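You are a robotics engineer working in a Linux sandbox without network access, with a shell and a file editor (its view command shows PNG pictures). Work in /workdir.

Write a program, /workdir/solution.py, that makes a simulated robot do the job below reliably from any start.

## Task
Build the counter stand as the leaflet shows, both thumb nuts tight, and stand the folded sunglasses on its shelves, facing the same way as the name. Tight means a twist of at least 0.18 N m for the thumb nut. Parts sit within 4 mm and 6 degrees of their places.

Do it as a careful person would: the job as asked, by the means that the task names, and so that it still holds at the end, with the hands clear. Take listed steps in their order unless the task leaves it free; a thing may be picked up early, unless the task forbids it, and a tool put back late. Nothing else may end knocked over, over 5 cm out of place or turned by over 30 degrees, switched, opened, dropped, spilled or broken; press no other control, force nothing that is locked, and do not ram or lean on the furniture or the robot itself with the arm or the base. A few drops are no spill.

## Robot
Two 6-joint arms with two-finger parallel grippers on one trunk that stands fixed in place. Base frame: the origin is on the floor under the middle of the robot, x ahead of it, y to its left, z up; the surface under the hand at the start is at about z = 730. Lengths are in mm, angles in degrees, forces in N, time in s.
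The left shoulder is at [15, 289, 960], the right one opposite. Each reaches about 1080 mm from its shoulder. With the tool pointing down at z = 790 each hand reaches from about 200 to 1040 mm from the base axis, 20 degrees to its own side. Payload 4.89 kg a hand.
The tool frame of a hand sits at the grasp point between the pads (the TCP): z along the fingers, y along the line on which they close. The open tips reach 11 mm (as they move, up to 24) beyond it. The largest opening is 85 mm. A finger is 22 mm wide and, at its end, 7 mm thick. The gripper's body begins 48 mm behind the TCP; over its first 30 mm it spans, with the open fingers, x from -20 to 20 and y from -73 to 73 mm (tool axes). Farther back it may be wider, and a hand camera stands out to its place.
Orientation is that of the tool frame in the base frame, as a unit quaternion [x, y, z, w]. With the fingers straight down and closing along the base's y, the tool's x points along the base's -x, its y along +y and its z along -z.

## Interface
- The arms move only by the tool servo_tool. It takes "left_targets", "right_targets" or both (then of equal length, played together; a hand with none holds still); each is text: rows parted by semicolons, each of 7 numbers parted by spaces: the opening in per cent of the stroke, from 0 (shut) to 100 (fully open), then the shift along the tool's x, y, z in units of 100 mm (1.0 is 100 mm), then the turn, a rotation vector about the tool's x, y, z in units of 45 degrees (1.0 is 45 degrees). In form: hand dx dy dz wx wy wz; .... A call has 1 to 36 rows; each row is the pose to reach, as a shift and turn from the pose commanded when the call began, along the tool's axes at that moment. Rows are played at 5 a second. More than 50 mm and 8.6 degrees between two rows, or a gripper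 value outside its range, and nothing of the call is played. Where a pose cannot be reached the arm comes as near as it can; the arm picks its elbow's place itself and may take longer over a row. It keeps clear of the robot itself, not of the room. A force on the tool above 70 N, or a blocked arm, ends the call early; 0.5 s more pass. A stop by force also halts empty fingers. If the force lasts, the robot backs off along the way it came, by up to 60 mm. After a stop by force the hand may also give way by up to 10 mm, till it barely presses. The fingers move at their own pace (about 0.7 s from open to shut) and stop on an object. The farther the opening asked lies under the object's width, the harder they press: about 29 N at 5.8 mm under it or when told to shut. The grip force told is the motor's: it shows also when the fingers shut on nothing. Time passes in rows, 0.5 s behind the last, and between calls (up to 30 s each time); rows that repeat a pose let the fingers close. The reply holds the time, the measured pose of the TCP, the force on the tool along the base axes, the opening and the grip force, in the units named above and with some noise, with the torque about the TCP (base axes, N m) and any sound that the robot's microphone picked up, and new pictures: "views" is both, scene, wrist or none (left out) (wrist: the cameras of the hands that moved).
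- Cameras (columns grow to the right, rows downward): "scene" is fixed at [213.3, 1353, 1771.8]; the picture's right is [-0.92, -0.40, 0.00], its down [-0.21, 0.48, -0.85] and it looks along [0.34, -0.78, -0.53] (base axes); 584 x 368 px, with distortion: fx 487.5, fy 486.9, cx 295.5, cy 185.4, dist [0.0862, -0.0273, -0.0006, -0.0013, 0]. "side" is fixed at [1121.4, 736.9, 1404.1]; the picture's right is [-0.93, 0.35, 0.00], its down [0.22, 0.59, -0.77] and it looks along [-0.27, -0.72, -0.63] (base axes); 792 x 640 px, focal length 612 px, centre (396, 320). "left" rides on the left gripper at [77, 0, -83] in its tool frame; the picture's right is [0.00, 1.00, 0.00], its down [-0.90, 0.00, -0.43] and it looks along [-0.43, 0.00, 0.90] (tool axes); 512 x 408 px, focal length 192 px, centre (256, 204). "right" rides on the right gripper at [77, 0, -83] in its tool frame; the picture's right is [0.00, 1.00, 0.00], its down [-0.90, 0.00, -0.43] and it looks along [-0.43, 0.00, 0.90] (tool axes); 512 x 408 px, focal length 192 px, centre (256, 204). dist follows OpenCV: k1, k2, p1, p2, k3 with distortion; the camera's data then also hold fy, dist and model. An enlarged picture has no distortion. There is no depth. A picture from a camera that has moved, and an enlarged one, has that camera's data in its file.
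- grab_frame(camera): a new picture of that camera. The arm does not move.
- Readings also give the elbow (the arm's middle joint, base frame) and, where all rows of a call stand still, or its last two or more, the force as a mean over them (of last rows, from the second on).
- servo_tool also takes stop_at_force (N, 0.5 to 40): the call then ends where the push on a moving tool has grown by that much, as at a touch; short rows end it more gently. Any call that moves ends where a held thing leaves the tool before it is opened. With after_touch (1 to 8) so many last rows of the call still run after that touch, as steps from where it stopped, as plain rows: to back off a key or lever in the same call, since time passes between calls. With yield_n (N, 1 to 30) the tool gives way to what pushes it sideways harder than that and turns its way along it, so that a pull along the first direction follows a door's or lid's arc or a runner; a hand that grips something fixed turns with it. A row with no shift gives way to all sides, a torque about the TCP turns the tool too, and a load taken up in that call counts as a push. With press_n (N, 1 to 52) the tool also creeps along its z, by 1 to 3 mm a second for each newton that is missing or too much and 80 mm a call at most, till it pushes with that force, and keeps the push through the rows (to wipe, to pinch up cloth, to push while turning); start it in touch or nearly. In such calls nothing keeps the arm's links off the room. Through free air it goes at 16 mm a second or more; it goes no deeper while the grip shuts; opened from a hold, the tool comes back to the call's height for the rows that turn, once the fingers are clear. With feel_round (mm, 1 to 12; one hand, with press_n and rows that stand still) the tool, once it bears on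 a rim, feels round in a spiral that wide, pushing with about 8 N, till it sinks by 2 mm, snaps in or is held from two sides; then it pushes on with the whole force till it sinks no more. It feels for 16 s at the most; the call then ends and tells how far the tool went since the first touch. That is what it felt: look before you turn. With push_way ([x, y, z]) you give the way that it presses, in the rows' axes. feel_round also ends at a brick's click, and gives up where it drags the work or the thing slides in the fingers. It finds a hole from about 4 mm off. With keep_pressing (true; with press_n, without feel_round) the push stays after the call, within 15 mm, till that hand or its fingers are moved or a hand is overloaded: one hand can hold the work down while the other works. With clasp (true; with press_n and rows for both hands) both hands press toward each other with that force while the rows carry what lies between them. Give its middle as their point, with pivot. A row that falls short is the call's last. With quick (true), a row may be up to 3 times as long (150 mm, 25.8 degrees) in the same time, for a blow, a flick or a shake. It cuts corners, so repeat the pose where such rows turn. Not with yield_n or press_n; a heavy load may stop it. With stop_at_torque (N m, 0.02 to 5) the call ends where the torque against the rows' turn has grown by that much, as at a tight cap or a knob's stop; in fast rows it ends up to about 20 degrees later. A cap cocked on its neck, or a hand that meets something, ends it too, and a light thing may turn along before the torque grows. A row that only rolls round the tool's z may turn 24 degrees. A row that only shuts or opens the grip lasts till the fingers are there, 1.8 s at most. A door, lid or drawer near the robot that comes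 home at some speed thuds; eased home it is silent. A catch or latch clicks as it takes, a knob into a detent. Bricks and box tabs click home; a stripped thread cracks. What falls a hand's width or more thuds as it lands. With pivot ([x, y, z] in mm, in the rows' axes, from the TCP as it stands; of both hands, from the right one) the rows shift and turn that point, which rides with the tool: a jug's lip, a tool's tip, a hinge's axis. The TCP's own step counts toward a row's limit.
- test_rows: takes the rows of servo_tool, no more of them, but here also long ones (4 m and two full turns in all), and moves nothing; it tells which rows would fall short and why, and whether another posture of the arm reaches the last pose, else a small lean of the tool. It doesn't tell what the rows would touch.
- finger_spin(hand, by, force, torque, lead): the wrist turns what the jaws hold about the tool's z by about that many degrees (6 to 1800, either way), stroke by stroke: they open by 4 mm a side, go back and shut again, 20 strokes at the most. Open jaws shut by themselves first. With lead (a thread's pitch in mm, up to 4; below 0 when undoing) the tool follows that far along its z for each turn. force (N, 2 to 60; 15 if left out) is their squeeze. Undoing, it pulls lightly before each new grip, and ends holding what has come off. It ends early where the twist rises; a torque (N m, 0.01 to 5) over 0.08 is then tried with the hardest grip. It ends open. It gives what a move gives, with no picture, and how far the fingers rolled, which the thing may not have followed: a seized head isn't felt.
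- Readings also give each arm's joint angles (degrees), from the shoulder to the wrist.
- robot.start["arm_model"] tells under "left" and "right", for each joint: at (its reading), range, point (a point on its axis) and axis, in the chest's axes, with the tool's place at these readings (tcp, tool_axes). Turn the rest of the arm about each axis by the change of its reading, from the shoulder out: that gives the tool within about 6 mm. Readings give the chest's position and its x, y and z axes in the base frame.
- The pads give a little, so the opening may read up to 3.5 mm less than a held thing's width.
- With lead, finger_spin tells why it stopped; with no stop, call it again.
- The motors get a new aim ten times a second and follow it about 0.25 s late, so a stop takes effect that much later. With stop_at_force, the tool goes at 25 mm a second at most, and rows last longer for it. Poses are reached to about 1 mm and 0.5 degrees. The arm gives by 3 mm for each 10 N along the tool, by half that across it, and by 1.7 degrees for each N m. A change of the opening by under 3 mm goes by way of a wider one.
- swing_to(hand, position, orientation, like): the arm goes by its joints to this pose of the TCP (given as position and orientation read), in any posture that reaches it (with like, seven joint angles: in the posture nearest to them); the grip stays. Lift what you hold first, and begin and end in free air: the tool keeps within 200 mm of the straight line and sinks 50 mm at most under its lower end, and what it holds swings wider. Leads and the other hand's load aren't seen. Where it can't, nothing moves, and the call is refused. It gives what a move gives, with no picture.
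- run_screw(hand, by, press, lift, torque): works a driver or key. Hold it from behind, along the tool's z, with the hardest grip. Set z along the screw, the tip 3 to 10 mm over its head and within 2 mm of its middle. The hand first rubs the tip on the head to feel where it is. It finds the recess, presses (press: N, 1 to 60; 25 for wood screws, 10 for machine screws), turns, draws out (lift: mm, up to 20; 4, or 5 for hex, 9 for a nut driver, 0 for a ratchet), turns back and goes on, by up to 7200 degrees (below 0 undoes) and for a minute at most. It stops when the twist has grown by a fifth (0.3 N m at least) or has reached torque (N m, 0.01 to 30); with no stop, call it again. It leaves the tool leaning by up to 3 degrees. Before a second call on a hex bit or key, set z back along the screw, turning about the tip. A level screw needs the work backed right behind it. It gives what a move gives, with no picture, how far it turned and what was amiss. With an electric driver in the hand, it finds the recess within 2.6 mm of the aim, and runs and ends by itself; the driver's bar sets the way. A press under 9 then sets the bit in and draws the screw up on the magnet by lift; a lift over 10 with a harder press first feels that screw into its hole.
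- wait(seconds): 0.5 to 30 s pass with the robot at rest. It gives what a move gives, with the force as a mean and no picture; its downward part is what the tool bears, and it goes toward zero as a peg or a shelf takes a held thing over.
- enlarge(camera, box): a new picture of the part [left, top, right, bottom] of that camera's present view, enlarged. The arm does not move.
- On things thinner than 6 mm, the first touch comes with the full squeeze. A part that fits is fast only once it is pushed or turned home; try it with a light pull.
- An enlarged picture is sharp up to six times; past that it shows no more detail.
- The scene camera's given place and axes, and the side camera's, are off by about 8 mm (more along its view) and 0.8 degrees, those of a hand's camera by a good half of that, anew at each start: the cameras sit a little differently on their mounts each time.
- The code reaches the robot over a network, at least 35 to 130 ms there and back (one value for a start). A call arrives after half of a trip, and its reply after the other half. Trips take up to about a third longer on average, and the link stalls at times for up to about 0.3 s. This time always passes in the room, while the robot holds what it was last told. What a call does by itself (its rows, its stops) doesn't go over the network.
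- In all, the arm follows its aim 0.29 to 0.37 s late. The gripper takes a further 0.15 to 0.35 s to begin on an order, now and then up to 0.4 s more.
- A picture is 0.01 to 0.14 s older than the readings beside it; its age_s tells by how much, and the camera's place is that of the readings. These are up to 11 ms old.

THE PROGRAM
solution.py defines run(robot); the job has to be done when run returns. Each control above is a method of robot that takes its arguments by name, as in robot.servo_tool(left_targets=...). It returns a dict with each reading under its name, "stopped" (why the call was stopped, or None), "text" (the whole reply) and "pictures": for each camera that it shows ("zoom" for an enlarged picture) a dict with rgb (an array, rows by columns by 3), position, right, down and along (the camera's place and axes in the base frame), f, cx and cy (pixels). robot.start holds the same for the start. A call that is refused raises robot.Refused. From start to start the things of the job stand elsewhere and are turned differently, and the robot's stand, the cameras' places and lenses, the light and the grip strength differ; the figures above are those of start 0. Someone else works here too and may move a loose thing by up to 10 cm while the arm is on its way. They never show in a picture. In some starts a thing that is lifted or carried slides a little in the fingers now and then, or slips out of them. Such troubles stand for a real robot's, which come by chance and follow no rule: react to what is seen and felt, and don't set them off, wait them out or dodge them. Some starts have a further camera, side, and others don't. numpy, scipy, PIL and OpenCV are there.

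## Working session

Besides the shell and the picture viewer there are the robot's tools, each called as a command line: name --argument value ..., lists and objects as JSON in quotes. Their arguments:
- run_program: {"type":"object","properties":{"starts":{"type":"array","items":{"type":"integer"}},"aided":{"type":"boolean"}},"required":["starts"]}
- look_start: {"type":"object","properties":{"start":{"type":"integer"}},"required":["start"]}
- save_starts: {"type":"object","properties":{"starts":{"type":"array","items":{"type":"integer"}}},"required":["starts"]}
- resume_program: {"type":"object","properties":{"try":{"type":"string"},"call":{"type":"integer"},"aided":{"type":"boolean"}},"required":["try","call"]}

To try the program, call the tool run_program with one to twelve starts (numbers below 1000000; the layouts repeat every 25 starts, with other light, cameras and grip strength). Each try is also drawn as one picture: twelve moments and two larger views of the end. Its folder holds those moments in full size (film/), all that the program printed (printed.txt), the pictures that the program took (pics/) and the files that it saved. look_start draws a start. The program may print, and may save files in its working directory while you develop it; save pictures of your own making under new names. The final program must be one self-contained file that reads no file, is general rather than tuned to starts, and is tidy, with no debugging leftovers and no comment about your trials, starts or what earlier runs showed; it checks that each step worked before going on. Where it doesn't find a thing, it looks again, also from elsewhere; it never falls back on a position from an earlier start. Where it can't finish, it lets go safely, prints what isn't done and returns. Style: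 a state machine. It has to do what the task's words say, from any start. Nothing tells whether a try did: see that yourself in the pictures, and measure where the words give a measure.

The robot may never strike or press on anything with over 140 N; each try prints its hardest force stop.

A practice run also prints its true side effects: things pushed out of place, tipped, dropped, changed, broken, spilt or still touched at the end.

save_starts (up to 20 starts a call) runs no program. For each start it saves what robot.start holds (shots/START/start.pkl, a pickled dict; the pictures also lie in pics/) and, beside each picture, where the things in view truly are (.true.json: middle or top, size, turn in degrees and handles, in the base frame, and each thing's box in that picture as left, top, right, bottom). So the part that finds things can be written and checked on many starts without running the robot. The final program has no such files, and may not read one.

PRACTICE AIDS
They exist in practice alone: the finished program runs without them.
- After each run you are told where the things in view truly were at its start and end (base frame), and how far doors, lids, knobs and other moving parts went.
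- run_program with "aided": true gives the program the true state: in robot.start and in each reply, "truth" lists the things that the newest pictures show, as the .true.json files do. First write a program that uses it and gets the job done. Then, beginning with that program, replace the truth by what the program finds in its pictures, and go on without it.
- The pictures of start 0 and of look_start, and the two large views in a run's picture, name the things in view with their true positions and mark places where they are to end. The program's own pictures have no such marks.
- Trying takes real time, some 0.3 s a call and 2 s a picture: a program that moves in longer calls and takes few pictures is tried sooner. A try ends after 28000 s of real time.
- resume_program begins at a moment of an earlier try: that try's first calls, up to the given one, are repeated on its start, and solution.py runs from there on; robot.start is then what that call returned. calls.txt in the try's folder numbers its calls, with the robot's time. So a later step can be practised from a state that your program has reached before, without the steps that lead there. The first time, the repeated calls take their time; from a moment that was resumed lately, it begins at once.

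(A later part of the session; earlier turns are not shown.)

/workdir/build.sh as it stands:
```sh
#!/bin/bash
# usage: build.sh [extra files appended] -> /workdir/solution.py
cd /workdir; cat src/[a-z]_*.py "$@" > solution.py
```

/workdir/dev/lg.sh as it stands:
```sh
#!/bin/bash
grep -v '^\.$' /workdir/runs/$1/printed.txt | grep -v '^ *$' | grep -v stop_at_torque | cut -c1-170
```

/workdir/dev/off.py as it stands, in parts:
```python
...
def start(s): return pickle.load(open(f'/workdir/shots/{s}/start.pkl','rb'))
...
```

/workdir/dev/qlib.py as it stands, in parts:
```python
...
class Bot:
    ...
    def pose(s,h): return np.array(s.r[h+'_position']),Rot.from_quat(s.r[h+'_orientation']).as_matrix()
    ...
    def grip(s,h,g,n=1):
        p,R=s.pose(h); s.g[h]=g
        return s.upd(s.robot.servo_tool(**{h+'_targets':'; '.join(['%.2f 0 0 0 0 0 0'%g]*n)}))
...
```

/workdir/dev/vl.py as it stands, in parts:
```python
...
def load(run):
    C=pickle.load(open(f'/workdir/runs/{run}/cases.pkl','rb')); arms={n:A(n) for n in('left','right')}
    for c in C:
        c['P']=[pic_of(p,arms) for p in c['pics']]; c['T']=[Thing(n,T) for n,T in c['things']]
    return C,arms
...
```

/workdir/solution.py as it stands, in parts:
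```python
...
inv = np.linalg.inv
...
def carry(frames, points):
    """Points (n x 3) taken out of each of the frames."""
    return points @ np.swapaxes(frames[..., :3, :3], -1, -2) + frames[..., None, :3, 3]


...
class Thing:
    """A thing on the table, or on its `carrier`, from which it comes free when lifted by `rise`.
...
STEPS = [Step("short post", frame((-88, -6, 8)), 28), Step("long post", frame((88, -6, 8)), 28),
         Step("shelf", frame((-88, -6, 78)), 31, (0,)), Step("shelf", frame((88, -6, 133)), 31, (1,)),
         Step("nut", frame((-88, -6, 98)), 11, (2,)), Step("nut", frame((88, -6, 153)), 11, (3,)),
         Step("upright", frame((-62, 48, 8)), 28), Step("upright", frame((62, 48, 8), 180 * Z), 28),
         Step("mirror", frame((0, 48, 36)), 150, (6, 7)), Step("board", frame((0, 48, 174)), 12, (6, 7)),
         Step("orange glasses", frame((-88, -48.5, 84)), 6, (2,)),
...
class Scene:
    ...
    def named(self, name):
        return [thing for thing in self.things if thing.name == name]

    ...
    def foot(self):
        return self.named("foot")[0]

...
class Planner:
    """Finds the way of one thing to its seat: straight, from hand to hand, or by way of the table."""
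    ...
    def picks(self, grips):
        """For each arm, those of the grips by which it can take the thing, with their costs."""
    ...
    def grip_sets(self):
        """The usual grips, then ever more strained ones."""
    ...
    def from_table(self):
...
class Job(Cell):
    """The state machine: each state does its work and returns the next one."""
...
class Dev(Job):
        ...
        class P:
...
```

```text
truly, at the start (base frame, mm): concrete foot middle [836.0, -34.0, 748.0], turned 80.0 degrees; short maple post middle [762.0, 294.0, 787.0], turned -73.0 degrees; small shelf middle [778.0, -378.0, 740.0], turned -107.0 degrees; sample sunglasses middle [664.0, 87.0, 752.0], turned -80.0 degrees; long maple post middle [788.0, 207.0, 814.0], turned -73.0 degrees; small shelf middle [1021.0, -56.0, 740.0], turned -60.0 degrees; sample sunglasses middle [706.0, -146.0, 751.0], turned -85.0 degrees; grooved upright middle [834.0, 315.0, 825.0], turned -73.0 degrees; grooved upright middle [860.0, 229.0, 825.0], turned 107.0 degrees; mirror panel middle [922.0, 294.0, 801.0], turned -73.0 degrees; name board middle [1032.0, -299.0, 746.0], turned -85.0 degrees; thumb nut middle [682.0, -440.0, 738.0], turned -27.0 degrees; thumb nut middle [916.0, -264.0, 738.0], turned 154.0 degrees; white sample sunglasses right temple middle [721.0, -149.0, 756.0], turned to 87.6 degrees (shut 88.0, open 0.0); white sample sunglasses left temple middle [715.0, -141.0, 756.0], turned to 88.0 degrees (shut 88.0, open 0.0); drilled block middle [844.0, 271.0, 743.0], turned -73.0 degrees
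truly, at the end (base frame, mm): concrete foot middle [836.0, -34.0, 748.0], turned 80.0 degrees; short maple post middle [827.0, -122.0, 789.0], turned -100.0 degrees; small shelf middle [849.0, -126.0, 817.0], turned 80.0 degrees; sample sunglasses middle [870.0, -129.0, 834.0], turned 80.0 degrees; long maple post middle [860.0, 51.0, 816.0], turned 170.0 degrees; small shelf middle [882.0, 47.0, 872.0], turned 80.0 degrees; sample sunglasses middle [902.0, 43.0, 889.0], turned 80.0 degrees; grooved upright middle [778.0, -86.0, 827.0], turned 80.0 degrees; grooved upright middle [801.0, 36.0, 827.0], turned -100.0 degrees; mirror panel middle [789.0, -24.0, 831.0], turned -101.0 degrees; name board middle [789.0, -25.0, 920.0], turned 79.0 degrees; thumb nut middle [682.0, -440.0, 738.0], turned -27.0 degrees; thumb nut middle [916.0, -264.0, 738.0], turned 154.0 degrees
truly, parts that move: white sample sunglasses right temple turns from 88 (shut) to 0 (open) degrees: 87.6 at the start, 87.6 to 88 on the way, 87.6 at the end; white sample sunglasses left temple turns from 88 (shut) to 0 (open) degrees: 88 at the start, 88 to 88 on the way, 88 at the end; orange sample sunglasses right temple turns from 88 (shut) to 0 (open) degrees: 87.6 at the start, 87.6 to 88 on the way, 87.6 at the end; orange sample sunglasses left temple turns from 88 (shut) to 0 (open) degrees: 88 at the start, 88 to 88 on the way, 88 at the end
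                                                                                                                                                                                                                                                                                                                                                                                                                                                                                                                                                                                                                                                                                                                                                                                                                                                                                                                                                                                                                                                                                                                                                                                                                                                                                                                                                                                                                                                                                                                                                                                                                                                                                                                                                                                                                                                                                                                                                                                                                                                                                                                                                                                                                                                                                  
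t=1642 done 10/12 rss 435 cpu 245
463 DROP mirror at [845.7  76.4 948.3]
868 take: the fingers did not find the mirror
934 take: the fingers did not find the mirror
1098 DROP board at [ 958.9 -199.5  904.8]
1282 DROP orange glasses at [684.3  66.4 942.8]
1445 DROP white glasses at [ 702.3 -141.8  812.5]

start 515: the program ran to its end; ended at 1385 s after 644 calls; force stops 0; side effects: none; picture: runs/038_start515/film.png
truly, at the start (base frame, mm): concrete foot middle [893.0, -100.0, 748.0], turned -78.0 degrees; short maple post middle [697.0, 288.0, 787.0], turned -93.0 degrees; small shelf middle [765.0, -440.0, 740.0], turned -58.0 degrees; sample sunglasses middle [733.0, 62.0, 752.0], turned -77.0 degrees; long maple post middle [692.0, 199.0, 814.0], turned -93.0 degrees; small shelf middle [951.0, -414.0, 740.0], turned -105.0 degrees; sample sunglasses middle [678.0, -145.0, 751.0], turned -130.0 degrees; grooved upright middle [772.0, 284.0, 825.0], turned -93.0 degrees; grooved upright middle [767.0, 195.0, 825.0], turned 87.0 degrees; mirror panel middle [848.0, 235.0, 801.0], turned -93.0 degrees; name board middle [1099.0, -220.0, 746.0], turned -156.0 degrees; thumb nut middle [725.0, -268.0, 738.0], turned -16.0 degrees; thumb nut middle [673.0, -311.0, 738.0], turned 138.0 degrees; drilled block middle [766.0, 240.0, 743.0], turned -93.0 degrees; orange sample sunglasses left temple middle [741.0, 68.0, 757.0], turned to 88.0 degrees (shut 88.0, open 0.0); orange sample sunglasses right temple middle [747.0, 62.0, 757.0], turned to 87.6 degrees (shut 88.0, open 0.0)
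truly, at the end (base frame, mm): concrete foot middle [893.0, -100.0, 748.0], turned -78.0 degrees; short maple post middle [867.0, -15.0, 789.0], turned -168.0 degrees; small shelf middle [882.0, -192.0, 872.0], turned -78.0 degrees; sample sunglasses middle [754.0, -45.0, 733.0], turned -82.0 degrees; long maple post middle [904.0, -187.0, 816.0], turned -78.0 degrees; small shelf middle [846.0, -20.0, 817.0], turned -78.0 degrees; sample sunglasses middle [863.0, -197.0, 889.0], turned -77.0 degrees; grooved upright middle [927.0, -29.0, 827.0], turned -78.0 degrees; grooved upright middle [953.0, -150.0, 827.0], turned 102.0 degrees; mirror panel middle [940.0, -90.0, 831.0], turned -78.0 degrees; name board middle [940.0, -90.0, 920.0], turned -78.0 degrees; thumb nut middle [725.0, -268.0, 738.0], turned -16.0 degrees; thumb nut middle [673.0, -311.0, 738.0], turned 138.0 degrees
truly, parts that move: orange sample sunglasses left temple turns from 88 (shut) to 0 (open) degrees: 88 at the start, 88 to 88 on the way, 88 at the end; orange sample sunglasses right temple turns from 88 (shut) to 0 (open) degrees: 87.6 at the start, 87.6 to 88 on the way, 87.6 at the end; white sample sunglasses right temple turns from 88 (shut) to 0 (open) degrees: 87.6 at the start, 87.5 to 88 on the way, 87.6 at the end; white sample sunglasses left temple turns from 88 (shut) to 0 (open) degrees: 88 at the start, 87.9 to 88 on the way, 88 at the end
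                                                                                                                                                                                                                                                                                                                                                                                                                                                                                                                                                                                                                                                                                                                                                                                                                                                                                                                                                                                                                                                                                                                                                                                                                                                                                                                                                                                                                                                                                                                                                                                                                                                                                                                                                                                                                                                                                                                                                                                                                                                                                                                                                                                                                                                                                                                                        
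t=1385 done 9/12 rss 315 cpu 205
507 DROP mirror at [ 925.3   -9.2 1006.7]
743 DROP board at [1042.5 -272.   897.5]
938 DROP orange glasses at [792.4 -41.9 837.8]
1108 give_up orange glasses
FAILED 10
1142 DROP white glasses at [ 829.4 -205.1  908.7]

start 516: the program ran to its end; ended at 1283 s after 605 calls; force stops 0; side effects: none; picture: runs/038_start516/film.png
truly, at the start (base frame, mm): concrete foot middle [822.0, 32.0, 748.0], turned -101.0 degrees; short maple post middle [756.0, 418.0, 787.0], turned -107.0 degrees; small shelf middle [1040.0, -257.0, 740.0], turned -19.0 degrees; sample sunglasses middle [658.0, 61.0, 752.0], turned -59.0 degrees; long maple post middle [730.0, 332.0, 814.0], turned -107.0 degrees; small shelf middle [824.0, -283.0, 740.0], turned -86.0 degrees; sample sunglasses middle [675.0, -116.0, 751.0], turned -77.0 degrees; grooved upright middle [828.0, 396.0, 825.0], turned -107.0 degrees; grooved upright middle [802.0, 310.0, 825.0], turned 73.0 degrees; mirror panel middle [890.0, 331.0, 801.0], turned -107.0 degrees; name board middle [1022.0, -82.0, 746.0], turned -64.0 degrees; thumb nut middle [673.0, -244.0, 738.0], turned 36.0 degrees; thumb nut middle [883.0, -437.0, 738.0], turned -110.0 degrees; orange sample sunglasses left temple middle [663.0, 69.0, 757.0], turned to 88.0 degrees (shut 88.0, open 0.0); orange sample sunglasses right temple middle [672.0, 65.0, 757.0], turned to 87.6 degrees (shut 88.0, open 0.0); white sample sunglasses right temple middle [689.0, -117.0, 756.0], turned to 87.6 degrees (shut 88.0, open 0.0)
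truly, at the end (base frame, mm): concrete foot middle [822.0, 32.0, 748.0], turned -101.0 degrees; short maple post middle [833.0, 119.0, 789.0], turned -101.0 degrees; small shelf middle [775.0, -49.0, 872.0], turned -101.0 degrees; sample sunglasses middle [744.0, 155.0, 746.0], turned -103.0 degrees; long maple post middle [797.0, -53.0, 816.0], turned 169.0 degrees; small shelf middle [812.0, 123.0, 817.0], turned -101.0 degrees; sample sunglasses middle [700.0, 31.0, 733.0], turned -89.0 degrees; grooved upright middle [882.0, 83.0, 827.0], turned -101.0 degrees; grooved upright middle [857.0, -39.0, 827.0], turned 79.0 degrees; mirror panel middle [869.0, 23.0, 831.0], turned 79.0 degrees; name board middle [869.0, 23.0, 920.0], turned -101.0 degrees; thumb nut middle [673.0, -244.0, 738.0], turned 36.0 degrees; thumb nut middle [887.0, -437.0, 738.0], turned -115.0 degrees
truly, parts that move: orange sample sunglasses left temple turns from 88 (shut) to 0 (open) degrees: 88 at the start, 88 to 88 on the way, 88 at the end; orange sample sunglasses right temple turns from 88 (shut) to 0 (open) degrees: 87.6 at the start, 87.6 to 88 on the way, 87.7 at the end; white sample sunglasses right temple turns from 88 (shut) to 0 (open) degrees: 87.6 at the start, 87.6 to 88 on the way, 87.6 at the end; white sample sunglasses left temple turns from 88 (shut) to 0 (open) degrees: 88 at the start, 88 to 88 on the way, 88 at the end
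                                                                                                                                                                                                                                                                                                                                                                                                                                                                                                                                                                                                                                                                                                                                                                                                                                                                                                                                                                                                                                                                                                                                                                                                                                                                                                                                                                                                                                                                                                                                                                                                                                                                                                                                                                                                                                                                                                                                                                                                                                                                                                                                                                                                                                                                                                         
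t=1283 done 8/12 rss 300 cpu 215
445 DROP mirror at [849.2 289.8 842.9]
666 DROP board at [ 825.9 -442.2  823.6]
847 DROP orange glasses at [710.6 142.2 838.5]
1055 give_up orange glasses
FAILED 10
1087 DROP white glasses at [688.3  -2.8 890.1]
1254 give_up white glasses
FAILED 11

start 517: the program ran to its end; ended at 1428 s after 681 calls; force stops 0; side effects: stand glasses orange on the floor; picture: runs/038_start517/film.png
truly, at the start (base frame, mm): concrete foot middle [938.0, -152.0, 748.0], turned 177.0 degrees; short maple post middle [758.0, 99.0, 787.0], turned -64.0 degrees; small shelf middle [790.0, -474.0, 740.0], turned 90.0 degrees; sample sunglasses middle [644.0, -11.0, 752.0], turned -102.0 degrees; long maple post middle [798.0, 19.0, 814.0], turned -64.0 degrees; small shelf middle [941.0, -404.0, 740.0], turned -77.0 degrees; sample sunglasses middle [679.0, -246.0, 751.0], turned -81.0 degrees; grooved upright middle [825.0, 132.0, 825.0], turned -64.0 degrees; grooved upright middle [865.0, 52.0, 825.0], turned 116.0 degrees; mirror panel middle [916.0, 127.0, 801.0], turned -64.0 degrees; name board middle [1078.0, -375.0, 746.0], turned -90.0 degrees; thumb nut middle [708.0, -497.0, 738.0], turned -26.0 degrees; thumb nut middle [728.0, -201.0, 738.0], turned 39.0 degrees; white sample sunglasses left temple middle [687.0, -240.0, 756.0], turned to 88.0 degrees (shut 88.0, open 0.0); white sample sunglasses right temple middle [693.0, -247.0, 756.0], turned to 87.6 degrees (shut 88.0, open 0.0); orange sample sunglasses left temple middle [654.0, -9.0, 757.0], turned to 88.0 degrees (shut 88.0, open 0.0)
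truly, at the end (base frame, mm): concrete foot middle [938.0, -152.0, 748.0], turned 177.0 degrees; short maple post middle [1026.0, -150.0, 789.0], turned -93.0 degrees; small shelf middle [1027.0, -128.0, 817.0], turned 177.0 degrees; sample sunglasses middle [378.0, -70.0, 17.0], turned 162.0 degrees; long maple post middle [850.0, -141.0, 816.0], turned 177.0 degrees; small shelf middle [851.0, -118.0, 872.0], turned 177.0 degrees; sample sunglasses middle [853.0, -96.0, 888.0], turned 176.0 degrees; grooved upright middle [998.0, -203.0, 827.0], turned 177.0 degrees; grooved upright middle [874.0, -198.0, 827.0], turned -2.0 degrees; mirror panel middle [935.0, -200.0, 831.0], turned 177.0 degrees; name board middle [936.0, -200.0, 920.0], turned 177.0 degrees; thumb nut middle [708.0, -497.0, 738.0], turned -26.0 degrees; thumb nut middle [730.0, -201.0, 738.0], turned 27.0 degrees
truly, parts that move: white sample sunglasses left temple turns from 88 (shut) to 0 (open) degrees: 88 at the start, 88 to 88 on the way, 88 at the end; white sample sunglasses right temple turns from 88 (shut) to 0 (open) degrees: 87.6 at the start, 87.6 to 88 on the way, 87.6 at the end; orange sample sunglasses left temple turns from 88 (shut) to 0 (open) degrees: 88 at the start, 88 to 88 on the way, 88 at the end; orange sample sunglasses right temple turns from 88 (shut) to 0 (open) degrees: 87.6 at the start, 87.6 to 87.6 on the way, 87.6 at the end
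                                                                                                                                                                                                                                                                                                                                                                                                                                                                                                                                                                                                                                                                                                                                                                                                                                                                                                                                                                                                                                                                                                                                                                                                                                                                                                                                                                                                                                                                                                                                                                                                                                                                                                                                                                                                                                                                                                                                                                                                                                                                                                                                                                                                                                                                                                                                       
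t=1428 done 9/12 rss 306 cpu 195
447 DROP mirror at [753.3 -69.1 948.6]
494 slide mirror
565 slide mirror
641 slide mirror
873 DROP board at [1015.  -260.5  943. ]
1242 give_up orange glasses
FAILED 10
1264 DROP white glasses at [ 741.6 -187.9  929.4]

start 518: the program ran to its end; ended at 1392 s after 682 calls; force stops 0; side effects: none; picture: runs/038_start518/film.png
truly, at the start (base frame, mm): concrete foot middle [865.0, -101.0, 748.0], turned -94.0 degrees; short maple post middle [816.0, 304.0, 787.0], turned -98.0 degrees; small shelf middle [1068.0, -219.0, 740.0], turned -5.0 degrees; sample sunglasses middle [681.0, 18.0, 752.0], turned -85.0 degrees; long maple post middle [803.0, 215.0, 814.0], turned -98.0 degrees; small shelf middle [759.0, -548.0, 740.0], turned -101.0 degrees; sample sunglasses middle [654.0, -237.0, 751.0], turned -80.0 degrees; grooved upright middle [890.0, 293.0, 825.0], turned -98.0 degrees; grooved upright middle [877.0, 204.0, 825.0], turned 82.0 degrees; mirror panel middle [961.0, 237.0, 801.0], turned -98.0 degrees; name board middle [1023.0, -403.0, 746.0], turned -127.0 degrees; thumb nut middle [731.0, -75.0, 738.0], turned 55.0 degrees; thumb nut middle [721.0, -304.0, 738.0], turned 9.0 degrees; white sample sunglasses right temple middle [669.0, -239.0, 756.0], turned to 87.6 degrees (shut 88.0, open 0.0); white sample sunglasses left temple middle [662.0, -232.0, 756.0], turned to 88.0 degrees (shut 88.0, open 0.0); orange sample sunglasses left temple middle [689.0, 22.0, 757.0], turned to 88.0 degrees (shut 88.0, open 0.0)
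truly, at the end (base frame, mm): concrete foot middle [865.0, -101.0, 748.0], turned -94.0 degrees; short maple post middle [864.0, -12.0, 789.0], turned -94.0 degrees; small shelf middle [829.0, -187.0, 872.0], turned -94.0 degrees; sample sunglasses middle [822.0, -9.0, 834.0], turned -94.0 degrees; long maple post middle [851.0, -188.0, 816.0], turned -94.0 degrees; small shelf middle [842.0, -11.0, 817.0], turned -94.0 degrees; sample sunglasses middle [808.0, -185.0, 888.0], turned -93.0 degrees; grooved upright middle [917.0, -42.0, 827.0], turned -94.0 degrees; grooved upright middle [908.0, -166.0, 827.0], turned 86.0 degrees; mirror panel middle [913.0, -105.0, 831.0], turned -94.0 degrees; name board middle [912.0, -103.0, 920.0], turned 86.0 degrees; thumb nut middle [731.0, -75.0, 738.0], turned 55.0 degrees; thumb nut middle [721.0, -304.0, 738.0], turned 9.0 degrees
truly, parts that move: white sample sunglasses right temple turns from 88 (shut) to 0 (open) degrees: 87.6 at the start, 87.5 to 88 on the way, 87.6 at the end; white sample sunglasses left temple turns from 88 (shut) to 0 (open) degrees: 88 at the start, 87.9 to 88 on the way, 88 at the end; orange sample sunglasses left temple turns from 88 (shut) to 0 (open) degrees: 88 at the start, 88 to 88 on the way, 88 at the end; orange sample sunglasses right temple turns from 88 (shut) to 0 (open) degrees: 87.6 at the start, 84.9 to 88 on the way, 87.6 at the end
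                                                                                                                                                                                                                                                                                                                                                                                                                                                                                                                                                                                                                                                                                                                                                                                                                                                                                                                                                                                                                                                                                                                                                                                                                                                                                                                                                                                                                                                                                                                                                                                                                                                                                                                                                                                                                                                                                                                                                                                                                                                                                                                                                                                                                                                                                                                                                         
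t=1392 done 10/12 rss 313 cpu 184
467 DROP mirror at [722.5  29.  868.2]
517 slide mirror
767 take: the board is no longer between the fingers
823 DROP board at [ 913.5 -146.2 1004.8]
1156 DROP white glasses at [ 773.6 -198.5  905.5]

start 519: the program ran to its end; ended at 1231 s after 599 calls; force stops 0; side effects: stand glasses white on the floor; picture: runs/038_start519/film.png
truly, at the start (base frame, mm): concrete foot middle [825.0, 22.0, 748.0], turned -92.0 degrees; short maple post middle [719.0, 422.0, 787.0], turned -114.0 degrees; small shelf middle [1002.0, -97.0, 740.0], turned 12.0 degrees; sample sunglasses middle [699.0, 84.0, 752.0], turned -97.0 degrees; long maple post middle [682.0, 340.0, 814.0], turned -114.0 degrees; small shelf middle [1047.0, -292.0, 740.0], turned 90.0 degrees; sample sunglasses middle [669.0, -126.0, 751.0], turned -127.0 degrees; grooved upright middle [787.0, 391.0, 825.0], turned -114.0 degrees; grooved upright middle [750.0, 309.0, 825.0], turned 66.0 degrees; mirror panel middle [840.0, 318.0, 801.0], turned -114.0 degrees; name board middle [921.0, -334.0, 746.0], turned 127.0 degrees; thumb nut middle [640.0, 147.0, 738.0], turned -128.0 degrees; thumb nut middle [788.0, -266.0, 738.0], turned -108.0 degrees; white sample sunglasses right temple middle [678.0, -138.0, 756.0], turned to 87.6 degrees (shut 88.0, open 0.0); white sample sunglasses left temple middle [678.0, -129.0, 756.0], turned to 88.0 degrees (shut 88.0, open 0.0); drilled block middle [766.0, 352.0, 743.0], turned -114.0 degrees
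truly, at the end (base frame, mm): concrete foot middle [825.0, 22.0, 748.0], turned -92.0 degrees; short maple post middle [820.0, 111.0, 789.0], turned -92.0 degrees; small shelf middle [792.0, -64.0, 872.0], turned -92.0 degrees; sample sunglasses middle [777.0, 112.0, 834.0], turned -92.0 degrees; long maple post middle [814.0, -65.0, 816.0], turned 178.0 degrees; small shelf middle [799.0, 111.0, 817.0], turned -92.0 degrees; sample sunglasses middle [401.0, 22.0, 4.0], turned 136.0 degrees; grooved upright middle [875.0, 83.0, 827.0], turned -92.0 degrees; grooved upright middle [871.0, -41.0, 827.0], turned 88.0 degrees; mirror panel middle [873.0, 21.0, 831.0], turned -92.0 degrees; name board middle [873.0, 21.0, 920.0], turned -91.0 degrees; thumb nut middle [640.0, 147.0, 738.0], turned -128.0 degrees; thumb nut middle [788.0, -266.0, 738.0], turned -108.0 degrees
truly, parts that move: white sample sunglasses right temple turns from 88 (shut) to 0 (open) degrees: 87.6 at the start, 87.6 to 88 on the way, 88 at the end; white sample sunglasses left temple turns from 88 (shut) to 0 (open) degrees: 88 at the start, 88 to 88 on the way, 88 at the end; orange sample sunglasses right temple turns from 88 (shut) to 0 (open) degrees: 87.6 at the start, 87.6 to 88 on the way, 87.6 at the end; orange sample sunglasses left temple turns from 88 (shut) to 0 (open) degrees: 88 at the start, 88 to 88 on the way, 88 at the end
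                                                                                                                                                                                                                                                                                                                                                                                                                                                                                                                                                                                                                                                                                                                                                                                                                                                                                                                                                                                                                                                                                                                                                                                                                                                                                                                                                                                                                                                                                                                                                                                                                                                                                                                                                                                                                                                                                                                                                                                                                                                                                                                                                                                                                                                                                                                                               
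t=1230 done 9/12 rss 370 cpu 176
500 DROP mirror at [844.  265.  849.6]
699 DROP board at [ 924.2 -270.7  892.6]
878 DROP orange glasses at [704.9  82.1 873.4]
1051 DROP white glasses at [736.1 -83.9 922.4]
1181 give_up white glasses
FAILED 11

start 520: the program ran to its end; ended at 3342 s after 1428 calls; force stops 0; side effects: none; picture: runs/038_start520/film.png
truly, at the start (base frame, mm): concrete foot middle [842.0, -26.0, 748.0], turned -92.0 degrees; short maple post middle [684.0, 345.0, 787.0], turned -63.0 degrees; small shelf middle [1003.0, -6.0, 740.0], turned 88.0 degrees; sample sunglasses middle [635.0, 68.0, 752.0], turned -88.0 degrees; long maple post middle [724.0, 264.0, 814.0], turned -63.0 degrees; small shelf middle [777.0, -383.0, 740.0], turned 78.0 degrees; sample sunglasses middle [677.0, -12.0, 751.0], turned -84.0 degrees; grooved upright middle [751.0, 378.0, 825.0], turned -63.0 degrees; grooved upright middle [791.0, 298.0, 825.0], turned 117.0 degrees; mirror panel middle [842.0, 373.0, 801.0], turned -63.0 degrees; name board middle [1009.0, -194.0, 746.0], turned 124.0 degrees; thumb nut middle [734.0, 21.0, 738.0], turned 91.0 degrees; thumb nut middle [649.0, -266.0, 738.0], turned 174.0 degrees; drilled block middle [769.0, 336.0, 743.0], turned -63.0 degrees; white sample sunglasses right temple middle [692.0, -14.0, 756.0], turned to 87.6 degrees (shut 88.0, open 0.0); white sample sunglasses left temple middle [685.0, -7.0, 756.0], turned to 88.0 degrees (shut 88.0, open 0.0)
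truly, at the end (base frame, mm): concrete foot middle [842.0, -26.0, 748.0], turned -92.0 degrees; short maple post middle [838.0, 63.0, 789.0], turned -92.0 degrees; small shelf middle [808.0, -113.0, 872.0], turned -92.0 degrees; sample sunglasses middle [704.0, 123.0, 751.0], turned -90.0 degrees; long maple post middle [831.0, -113.0, 816.0], turned -92.0 degrees; small shelf middle [816.0, 64.0, 817.0], turned -92.0 degrees; sample sunglasses middle [788.0, -112.0, 889.0], turned -92.0 degrees; grooved upright middle [891.0, 34.0, 827.0], turned -92.0 degrees; grooved upright middle [887.0, -89.0, 827.0], turned 88.0 degrees; mirror panel middle [890.0, -27.0, 831.0], turned 88.0 degrees; name board middle [934.0, -168.0, 746.0], turned 86.0 degrees; thumb nut middle [734.0, 21.0, 738.0], turned 91.0 degrees; thumb nut middle [649.0, -266.0, 738.0], turned 174.0 degrees
truly, parts that move: white sample sunglasses right temple turns from 88 (shut) to 0 (open) degrees: 87.6 at the start, 87.6 to 88 on the way, 87.6 at the end; white sample sunglasses left temple turns from 88 (shut) to 0 (open) degrees: 88 at the start, 88 to 88 on the way, 88 at the end; orange sample sunglasses right temple turns from 88 (shut) to 0 (open) degrees: 87.6 at the start, 85.8 to 88 on the way, 85.8 at the end; orange sample sunglasses left temple turns from 88 (shut) to 0 (open) degrees: 88 at the start, 87.6 to 88 on the way, 87.6 at the end
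                                                                                                                                                                                                                                                                                                                                                                                                                                                                                                                                                                                                                                                                                                                                                                                                                                                                                                                                                                                              
t=3342 done 8/12 rss 311 cpu 263
470 DROP mirror at [791.5  66.2 900.7]
714 DROP board at [ 932.5 -209.5  992. ]
878 identify: it can't be made out which way round the board is
979 identify: it can't be made out which way round the board is
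1079 identify: it can't be made out which way round the board is
1180 identify: it can't be made out which way round the board is
1282 identify: it can't be made out which way round the board is
1383 identify: it can't be made out which way round the board is
1484 identify: it can't be made out which way round the board is
1585 identify: it can't be made out which way round the board is
1685 identify: it can't be made out which way round the board is
1785 identify: it can't be made out which way round the board is
1887 identify: it can't be made out which way round the board is
1988 identify: it can't be made out which way round the board is
2090 identify: it can't be made out which way round the board is
2190 identify: it can't be made out which way round the board is
2291 identify: it can't be made out which way round the board is
2391 identify: it can't be made out which way round the board is
2491 identify: it can't be made out which way round the board is
2591 identify: it can't be made out which way round the board is
2693 identify: it can't be made out which way round the board is
2794 identify: it can't be made out which way round the board is
2894 identify: it can't be made out which way round the board is
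2993 identify: it can't be made out which way round the board is

start 521: the program ran to its end; ended at 1232 s after 577 calls; force stops 0; side effects: none; picture: runs/038_start521/film.png
truly, at the start (base frame, mm): concrete foot middle [859.0, -79.0, 748.0], turned -92.0 degrees; short maple post middle [784.0, 283.0, 787.0], turned -78.0 degrees; small shelf middle [1051.0, -166.0, 740.0], turned 14.0 degrees; sample sunglasses middle [671.0, -4.0, 752.0], turned -76.0 degrees; long maple post middle [802.0, 195.0, 814.0], turned -78.0 degrees; small shelf middle [858.0, -347.0, 740.0], turned 93.0 degrees; sample sunglasses middle [742.0, -313.0, 751.0], turned -95.0 degrees; grooved upright middle [858.0, 298.0, 825.0], turned -78.0 degrees; grooved upright middle [876.0, 210.0, 825.0], turned 102.0 degrees; mirror panel middle [944.0, 270.0, 801.0], turned -78.0 degrees; name board middle [800.0, -534.0, 746.0], turned -44.0 degrees; thumb nut middle [749.0, -181.0, 738.0], turned 154.0 degrees; thumb nut middle [681.0, -314.0, 738.0], turned 48.0 degrees; white sample sunglasses left temple middle [751.0, -310.0, 756.0], turned to 88.0 degrees (shut 88.0, open 0.0); white sample sunglasses right temple middle [756.0, -319.0, 756.0], turned to 87.6 degrees (shut 88.0, open 0.0)
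truly, at the end (base frame, mm): concrete foot middle [859.0, -79.0, 748.0], turned -92.0 degrees; short maple post middle [855.0, 9.0, 789.0], turned 178.0 degrees; small shelf middle [826.0, -166.0, 872.0], turned -92.0 degrees; sample sunglasses middle [743.0, 37.0, 733.0], turned -100.0 degrees; long maple post middle [848.0, -167.0, 816.0], turned -92.0 degrees; small shelf middle [834.0, 10.0, 817.0], turned -92.0 degrees; sample sunglasses middle [765.0, -99.0, 755.0], turned 84.0 degrees; grooved upright middle [909.0, -19.0, 827.0], turned -92.0 degrees; grooved upright middle [905.0, -143.0, 827.0], turned 87.0 degrees; mirror panel middle [907.0, -80.0, 831.0], turned -92.0 degrees; name board middle [907.0, -81.0, 920.0], turned -92.0 degrees; thumb nut middle [748.0, -181.0, 738.0], turned 154.0 degrees; thumb nut middle [681.0, -314.0, 738.0], turned 48.0 degrees
truly, parts that move: white sample sunglasses left temple turns from 88 (shut) to 0 (open) degrees: 88 at the start, 87.9 to 88 on the way, 87.9 at the end; white sample sunglasses right temple turns from 88 (shut) to 0 (open) degrees: 87.6 at the start, 87.3 to 88 on the way, 87.3 at the end; orange sample sunglasses right temple turns from 88 (shut) to 0 (open) degrees: 87.6 at the start, 87.6 to 88 on the way, 87.6 at the end; orange sample sunglasses left temple turns from 88 (shut) to 0 (open) degrees: 88 at the start, 88 to 88 on the way, 88 at the end
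                                                                                                                                                                                                                                                                                                                                                                                                                                                                                                                                                                                                                                                                                                                                                                                                                                                                                                                                                                                                                                                                                                                                                                                                                                                                                                                                                                                                                                                                                                                                                                                                                                                                                                                                                                                                                                                                                                                                                                                                                                                                                                                                                                                                                                                                                                       
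t=1232 done 8/12 rss 266 cpu 190
448 DROP mirror at [769.5  83.4 867.6]
662 DROP board at [ 905.6 -261.5  954.7]
834 DROP orange glasses at [765.   38.4 887.7]
999 give_up orange glasses
FAILED 10
1030 DROP white glasses at [ 742.4 -314.1  915.7]
1205 give_up white glasses
FAILED 11

start 522: the program ran to its end; ended at 1371 s after 636 calls; force stops 0; side effects: none; picture: runs/038_start522/film.png
truly, at the start (base frame, mm): concrete foot middle [827.0, -128.0, 748.0], turned 89.0 degrees; short maple post middle [859.0, 307.0, 787.0], turned -128.0 degrees; small shelf middle [1095.0, -220.0, 740.0], turned 84.0 degrees; sample sunglasses middle [715.0, 58.0, 752.0], turned -101.0 degrees; long maple post middle [803.0, 236.0, 814.0], turned -128.0 degrees; small shelf middle [871.0, -409.0, 740.0], turned -100.0 degrees; sample sunglasses middle [695.0, -146.0, 751.0], turned -117.0 degrees; grooved upright middle [918.0, 261.0, 825.0], turned -128.0 degrees; grooved upright middle [862.0, 190.0, 825.0], turned 52.0 degrees; mirror panel middle [952.0, 177.0, 801.0], turned -128.0 degrees; name board middle [968.0, -367.0, 746.0], turned -90.0 degrees; thumb nut middle [637.0, 4.0, 738.0], turned -44.0 degrees; thumb nut middle [676.0, -422.0, 738.0], turned -108.0 degrees; orange sample sunglasses left temple middle [725.0, 60.0, 757.0], turned to 88.0 degrees (shut 88.0, open 0.0); orange sample sunglasses right temple middle [728.0, 52.0, 757.0], turned to 87.6 degrees (shut 88.0, open 0.0); drilled block middle [888.0, 227.0, 743.0], turned -128.0 degrees
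truly, at the end (base frame, mm): concrete foot middle [827.0, -128.0, 748.0], turned 89.0 degrees; short maple post middle [833.0, -216.0, 789.0], turned -91.0 degrees; small shelf middle [858.0, -40.0, 872.0], turned 89.0 degrees; sample sunglasses middle [659.0, 64.0, 742.0], turned -90.0 degrees; long maple post middle [836.0, -40.0, 816.0], turned 179.0 degrees; small shelf middle [855.0, -216.0, 817.0], turned 90.0 degrees; sample sunglasses middle [879.0, -40.0, 888.0], turned 89.0 degrees; grooved upright middle [778.0, -189.0, 827.0], turned 89.0 degrees; grooved upright middle [780.0, -65.0, 827.0], turned -91.0 degrees; mirror panel middle [729.0, 64.0, 754.0], turned 159.0 degrees; name board middle [779.0, -127.0, 920.0], turned 90.0 degrees; thumb nut middle [637.0, 4.0, 738.0], turned -43.0 degrees; thumb nut middle [676.0, -422.0, 738.0], turned -108.0 degrees
truly, parts that move: orange sample sunglasses left temple turns from 88 (shut) to 0 (open) degrees: 88 at the start, 88 to 88 on the way, 88 at the end; orange sample sunglasses right temple turns from 88 (shut) to 0 (open) degrees: 87.6 at the start, 87.6 to 87.6 on the way, 87.6 at the end; white sample sunglasses right temple turns from 88 (shut) to 0 (open) degrees: 87.6 at the start, 87.6 to 88 on the way, 87.6 at the end; white sample sunglasses left temple turns from 88 (shut) to 0 (open) degrees: 88 at the start, 88 to 88 on the way, 88 at the end
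                                                                                                                                                                                                                                                                                                                                                                                                                                                                                                                                                                                                                                                                                                                                                                                                                                                                                                                                                                                                                                                                                                                                                                                                                                                                                                                                                                                                                                                                                                                                                                                                                                                                                                                                                                                                                                                                                                                                                                                                                                                                                                                                                                                                                                                                                                           
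t=1371 done 8/12 rss 370 cpu 246
459 DROP mirror at [865.8 122.7 900.5]
664 take: the mirror is no longer between the fingers
791 give_up mirror
FAILED 8
849 DROP board at [ 895.2 -256.8  909.9]
1150 give_up orange glasses
FAILED 10
1193 DROP white glasses at [632.6 -83.3 925.9]

start 523: the program ran to its end; ended at 1191 s after 569 calls; force stops 0; side effects: none; picture: runs/038_start523/film.png
truly, at the start (base frame, mm): concrete foot middle [833.0, -170.0, 748.0], turned -95.0 degrees; short maple post middle [767.0, 176.0, 787.0], turned -87.0 degrees; small shelf middle [692.0, -604.0, 740.0], turned 84.0 degrees; sample sunglasses middle [679.0, -42.0, 752.0], turned -122.0 degrees; long maple post middle [772.0, 86.0, 814.0], turned -87.0 degrees; small shelf middle [760.0, -449.0, 740.0], turned -14.0 degrees; sample sunglasses middle [710.0, -282.0, 751.0], turned -83.0 degrees; grooved upright middle [841.0, 180.0, 825.0], turned -87.0 degrees; grooved upright middle [847.0, 90.0, 825.0], turned 93.0 degrees; mirror panel middle [922.0, 140.0, 801.0], turned -87.0 degrees; name board middle [1044.0, -300.0, 746.0], turned 177.0 degrees; thumb nut middle [1002.0, -523.0, 738.0], turned 41.0 degrees; thumb nut middle [642.0, -252.0, 738.0], turned -82.0 degrees; orange sample sunglasses left temple middle [688.0, -44.0, 757.0], turned to 88.0 degrees (shut 88.0, open 0.0); orange sample sunglasses right temple middle [689.0, -53.0, 757.0], turned to 87.6 degrees (shut 88.0, open 0.0); white sample sunglasses right temple middle [724.0, -284.0, 756.0], turned to 87.6 degrees (shut 88.0, open 0.0)
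truly, at the end (base frame, mm): concrete foot middle [833.0, -170.0, 748.0], turned -95.0 degrees; short maple post middle [834.0, -81.0, 789.0], turned -95.0 degrees; small shelf middle [795.0, -254.0, 872.0], turned -95.0 degrees; sample sunglasses middle [790.0, -78.0, 834.0], turned -95.0 degrees; long maple post middle [817.0, -256.0, 816.0], turned 175.0 degrees; small shelf middle [812.0, -79.0, 817.0], turned -95.0 degrees; sample sunglasses middle [774.0, -252.0, 889.0], turned -95.0 degrees; grooved upright middle [887.0, -112.0, 827.0], turned -95.0 degrees; grooved upright middle [875.0, -236.0, 827.0], turned 85.0 degrees; mirror panel middle [881.0, -173.0, 831.0], turned 85.0 degrees; name board middle [881.0, -174.0, 920.0], turned -96.0 degrees; thumb nut middle [1002.0, -523.0, 738.0], turned 41.0 degrees; thumb nut middle [642.0, -252.0, 738.0], turned -83.0 degrees; white sample sunglasses right temple middle [788.0, -257.0, 894.0], turned to 87.6 degrees (shut 88.0, open 0.0); white sample sunglasses left temple middle [783.0, -248.0, 894.0], turned to 88.0 degrees (shut 88.0, open 0.0)
truly, parts that move: orange sample sunglasses left temple turns from 88 (shut) to 0 (open) degrees: 88 at the start, 88 to 88 on the way, 88 at the end; orange sample sunglasses right temple turns from 88 (shut) to 0 (open) degrees: 87.6 at the start, 87.6 to 88 on the way, 87.6 at the end; white sample sunglasses right temple turns from 88 (shut) to 0 (open) degrees: 87.6 at the start, 87.6 to 88 on the way, 87.6 at the end; white sample sunglasses left temple turns from 88 (shut) to 0 (open) degrees: 88 at the start, 88 to 88 on the way, 88 at the end
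                                                                                                                                                                                                                                                                                                                                                                                                                                                                                                                                                                                                                                                                                                                                                                                                                                                                                                                                                                                                                                                                                                                                                                                                                                                                                                                                                                                                                                                                                                                                                                                                                                                                                                                                                                                                                                                                                                                                                                                                                                                                                                                                                                                                                                                                                                                                                                                                              
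t=1190 done 10/12 rss 276 cpu 144
436 DROP mirror at [693.6 -99.6 881.5]
488 slide mirror
714 DROP board at [ 972.6 -256.6  940.9]
1017 DROP white glasses at [ 719.2 -282.   911.3]
```

```bash
cd /workdir; echo ==518; dev/lg.sh 038_start518 | awk '/IDENTIFY board/{f=1} /APPROACH orange/{f=0} f' | grep -v "measure upright\|measure foot\|measure block" | cut -c1-150 | sed 's/shift .*| true/|/' | awk '/markings/{printf "%s ",$2; next} {print}' | head -50; echo ==520; dev/lg.sh 038_start520 | awk '/SEARCH board/{f=1} f' | grep -v "measure foot\|measure block" | sed 's/shift .*| true/|/' | awk '/markings/{printf "%s ",$2; next} {print}' | head -14
for r in 515 516 520 521; do echo == $r; dev/lg.sh 038_start$r | grep "glasses" | grep -B2 "out of reach" | grep -v "^--" | sed 's/shift .*| true/|/' | grep find | awk '{k=$3} c[k]++<1' ; done
```

```text
==518
 728 IDENTIFY board
     #106 measure board q0.87 a0.91 s2.17 | [-0.2  0.3  0. ] yaw -0 tilt 0
2.00 0.00 -3.72 -1.72      plan board right seat 0.4 spot (0, 0, 19) w 28 skew 0 lean 30 cpu 0
 752 APPROACH board
     #107 measure board q0.91 a0.89 s0.89 | [ 0.1 -0.3  0. ] yaw -0 tilt 0
 758 TAKE board
     #108 measure board q0.23 a-0.55 s0.68 | [-86.9  15.9   0. ] yaw 4 tilt 0
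take: the board is no longer between the fingers
 767 RECOVER board
     plan board right seat 0.4 spot (0, 0, 19) w 28 skew 0 lean 30 cpu 0
 772 APPROACH board
     #109 measure board q0.00 a-0.54 s0.76 | [-87.9  16.7   0. ] yaw 4 tilt 0
     #110 find board q0.92 a0.87 s0.55 at [ 934.3 -386.7  730. ] up [0. 0. 1.] | true [0.7 0.7 0. ] yaw -0 tilt 0
     plan board right seat 0.4 spot (0, 0, 19) w 28 skew 0 lean 30 cpu 0
 780 IDENTIFY board
     #111 measure board q0.86 a0.90 s2.13 | [-0.1  0.2  0. ] yaw 0 tilt 0
2.00 0.00 -3.75 -1.75      plan board right seat 0.4 spot (0, 0, 19) w 28 skew 0 lean 30 cpu 0
 804 APPROACH board
     #112 measure board q0.97 a0.94 s0.76 | [0.1 0.1 0. ] yaw 0 tilt 0
 808 TAKE board
     #113 measure board q0.96 a0.86 s0.63 | [0.2 0.3 0. ] yaw -0 tilt 0
     clasp w 28.3 33.2
     plan board right seat 0.2 spot (0, 0, 19) w 28 skew 0 lean 30 cpu 0
 820 MOUNT board
mount: the board slipped out of the hand
 824 RECOVER board
 830 SEARCH board
     #116 measure board q0.20 a-0.53 s2.08 | [ -22.8  -74.3 -137.6] yaw 19 tilt 180
     #117 measure board q0.45 a-0.07 s1.88 | [  38.3  -75.  -117.1] yaw 12 tilt 180
     #118 find board q0.81 a0.84 s1.60 at [ 885.6 -177.5  798.2] up [-0.  0. -1.] | true [ 0.4 -0.5 -0.2] yaw -0 tilt 180
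     #119 measure board q0.87 a0.86 s3.32 | [ 0.7 -0.7 -0.2] yaw -0 tilt 180
     #120 find board q0.88 a0.86 s3.32 at [ 885.3 -177.3  766.2] up [0. 0. 1.] | true [ 0.7 -0.7 -0.2] yaw -0 tilt 180
     plan board right seat 0.2 spot (0, 0, 19) w 28 skew 0 lean 30 cpu 0
 880 IDENTIFY board
     #121 measure board q0.91 a0.77 s1.76 | [ 0.6  0.  -0.2] yaw -0 tilt 180
1.26 0.00 3.00 4.26      plan board right hand over 5.5 spot (-30, 0, 19) w 28 skew 0 lean 150 cpu 1
 905 APPROACH board
     #122 measure board q0.96 a0.86 s0.73 | [ 0.6 -0.1 -0.2] yaw 180 tilt 180
 911 TAKE board
     #123 measure board q0.87 a0.74 s0.62 | [ 0.5  0.2 -0.2] yaw 180 tilt 180
     clasp w 28.1 32.5
     plan board right hand over 5.3 spot (-30, 0, 19) w 28 skew 0 lean 150 cpu 0
 922 HAND_OVER board
     #124 measure board q0.97 a0.78 s1.19 | [-0.   0.6  0.5] yaw 173 tilt 90
     #125 measure board q0.97 a0.78 s1.19 | [-0.   0.6  0.5] yaw 173 tilt 90
     clasp w 27.8 33.2
     plan board left seat 2.7 spot (-62, 0, 19) w 28 skew 0 lean 60 cpu 0
 957 MOUNT board
     #126 measure board q0.96 a0.65 s1.41 | [-0.  -0.6 -0.3] yaw 180 tilt 1
     #127 measure board q0.96 a0.65 s1.41 | [-0.1 -0.6 -0.3] yaw 180 tilt 1
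==520
 722 SEARCH board
     #106 measure board q0.07 a-0.70 s2.17 | [-74.8  26.1   0. ] yaw -38 tilt 0
     #107 find board q0.97 a0.92 s1.68 at [ 933.7 -167.8  730. ] up [0. 0. 1.] | true [ 0.3 -0.2  0. ] yaw -180 tilt 0
     #108 measure board q0.96 a0.93 s3.48 | [ 0.2 -0.2  0. ] yaw -180 tilt 0
     #109 find board q0.96 a0.93 s3.48 at [ 933.8 -167.8  762. ] up [-0.  0. -1.] | true [ 0.2 -0.2  0. ] yaw -180 tilt 0
     plan board right seat 2.0 spot (30, 0, 19) w 28 skew 0 lean 15 cpu 0
 768 IDENTIFY board
     #110 measure board q0.96 a0.94 s1.79 | [-0.1  0.3  0. ] yaw -180 tilt 0
-3.69 -3.69 0.00 0.00      #111 measure board q0.98 a0.93 s1.32 | [0.3 0.  0. ] yaw -180 tilt 0
-2.73 -2.73 0.00 0.00      #112 measure board q0.97 a0.92 s1.38 | [0.2 0.  0. ] yaw 180 tilt 0
-3.88 -3.88 0.00 0.00      #113 measure board q0.98 a0.94 s1.31 | [-0.1 -0.1  0. ] yaw -180 tilt 0
-2.82 -2.82 0.00 0.00      #114 measure board q0.98 a0.94 s1.33 | [-0.4 -0.1  0. ] yaw -180 tilt 0
-2.83 -2.83 0.00 0.00 identify: it can't be made out which way round the board is
 878 RECOVER board
== 515
     #134 find orange glasses q0.73 a0.52 s3.72 at [775.4 -42.3 733. ] up [0. 1. 0.] | true [-0.2  0.4  0. ] yaw -0 tilt 90
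== 516
     #129 find orange glasses q0.60 a0.33 s2.16 at [723.3 159.5 745.3] up [-0. -1. -0.] | true [-0.3  0.4  0.7] yaw 0 tilt 90
     #150 find white glasses q0.65 a0.46 s3.58 at [720.5  31.1 733. ] up [0. 1. 0.] | true [1.  0.3 0. ] yaw -0 tilt 90
== 520
     #228 find orange glasses q0.74 a0.38 s3.68 at [694.5 123.3 770.6] up [ 0.  -0.4 -0.9] | true [ 0.3 -0.  -0.2] yaw 0 tilt 154
== 521
     #128 find orange glasses q0.63 a0.48 s3.43 at [765.   32.8 733. ] up [0. 1. 0.] | true [-0.8  0.4  0. ] yaw 0 tilt 90
     #149 find white glasses q0.69 a0.36 s3.46 at [772.4 -98.5 776.1] up [-0.1 -0.4 -0.9] | true [ 0.3  0.2 -1. ] yaw 0 tilt 158
```

```bash
cd /workdir && ./build.sh && cat > dev/pl.py <<'EOF'
import sys,pickle,time; sys.path[:0]=['/workdir','/workdir/dev']
from solution import *
import solution as S
np.set_printoptions(precision=1,suppress=True,linewidth=170)
def state(run,name,k=-1):
    C,_=pickle.load(open(f'/workdir/runs/038_start{run}/cases.pkl','rb'))
    c=[c for c in C if c['kind']=='find' and c['shape']==name and c['state']=='search' and c['fit']['agreement']>.25][k]
    class R: start=pickle.load(open(f'/workdir/shots/{run%25}/start.pkl','rb'))
    j=Job(R); j.things=[Thing(n,p) for n,p,w in c['things']]; j.table_outline=c['outline']; j.table_front=float(c['outline'][:,0,0].min())
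    t=j.named(name)[0]; t.pose=c['fit']['pose']; j.thing=t; j.step=[s for s in STEPS if s.name==name][0]
    return j,t
CASES=[(515,'orange glasses'),(516,'orange glasses'),(516,'white glasses'),(520,'orange glasses'),(521,'orange glasses'),(521,'white glasses')]
def one(a):
    r,n=a; j,t=state(r,n); t0=time.time(); P=Planner(j,t,j.step); out=[]
    for g in P.grip_sets():
        pk=P.picks(g); out.append((len(g),{a.name:len(v[0]) for a,v in pk.items()}))
    p=P.from_table(); loc=carry(inv(j.foot.pose),t.corners)
    return (r,n,loc.min(0),loc.max(0),t.pose[2,:3],out,p and (p.arm.name,p.action,round(p.cost,1),p.grip.spot,p.grip.width,round(p.grip.slant),p.grip.slack),'%.0fs'%(time.time()-t0))
if __name__=='__main__':
    from multiprocessing import Pool
    for o in Pool(3).map(one,CASES): print(*o)
EOF
nproc; OMP_NUM_THREADS=1 timeout 200 python3 dev/pl.py; python3 dev/cl.py 038_start518 '[121]' | tail -1
```

```text
2
515 orange glasses [-156. -151.   -0.] [-12.2 -98.   19.1] [0. 1. 0.] [(246, {}), (368, {}), (460, {})] None 1s
516 orange glasses [-177.1 -124.5   -3.3] [-33.  -77.3  21.3] [-0. -1. -0.] [(246, {}), (698, {}), (1118, {})] None 2s
516 white glasses [ -43.8 -157.2    0.2] [ 99.8 -84.9  19.3] [0. 1. 0.] [(214, {}), (296, {}), (400, {})] None 1s
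520 orange glasses [-216.5 -170.7   -7. ] [ -72.1 -128.4   49.6] [-0.1 -0.4 -0.9] [(246, {}), (24, {}), (0, {})] None 1s
521 orange glasses [-184.8 -150.7   -0. ] [-40.9 -89.1  19.1] [0. 1. 0.] [(246, {}), (368, {}), (460, {})] None 1s
521 white glasses [ -47.  -108.8   -3.8] [ 97.5 -66.4  51. ] [-0.1 -0.3 -0.9] [(214, {}), (24, {}), (0, {})] None 0s
import 0.6
```

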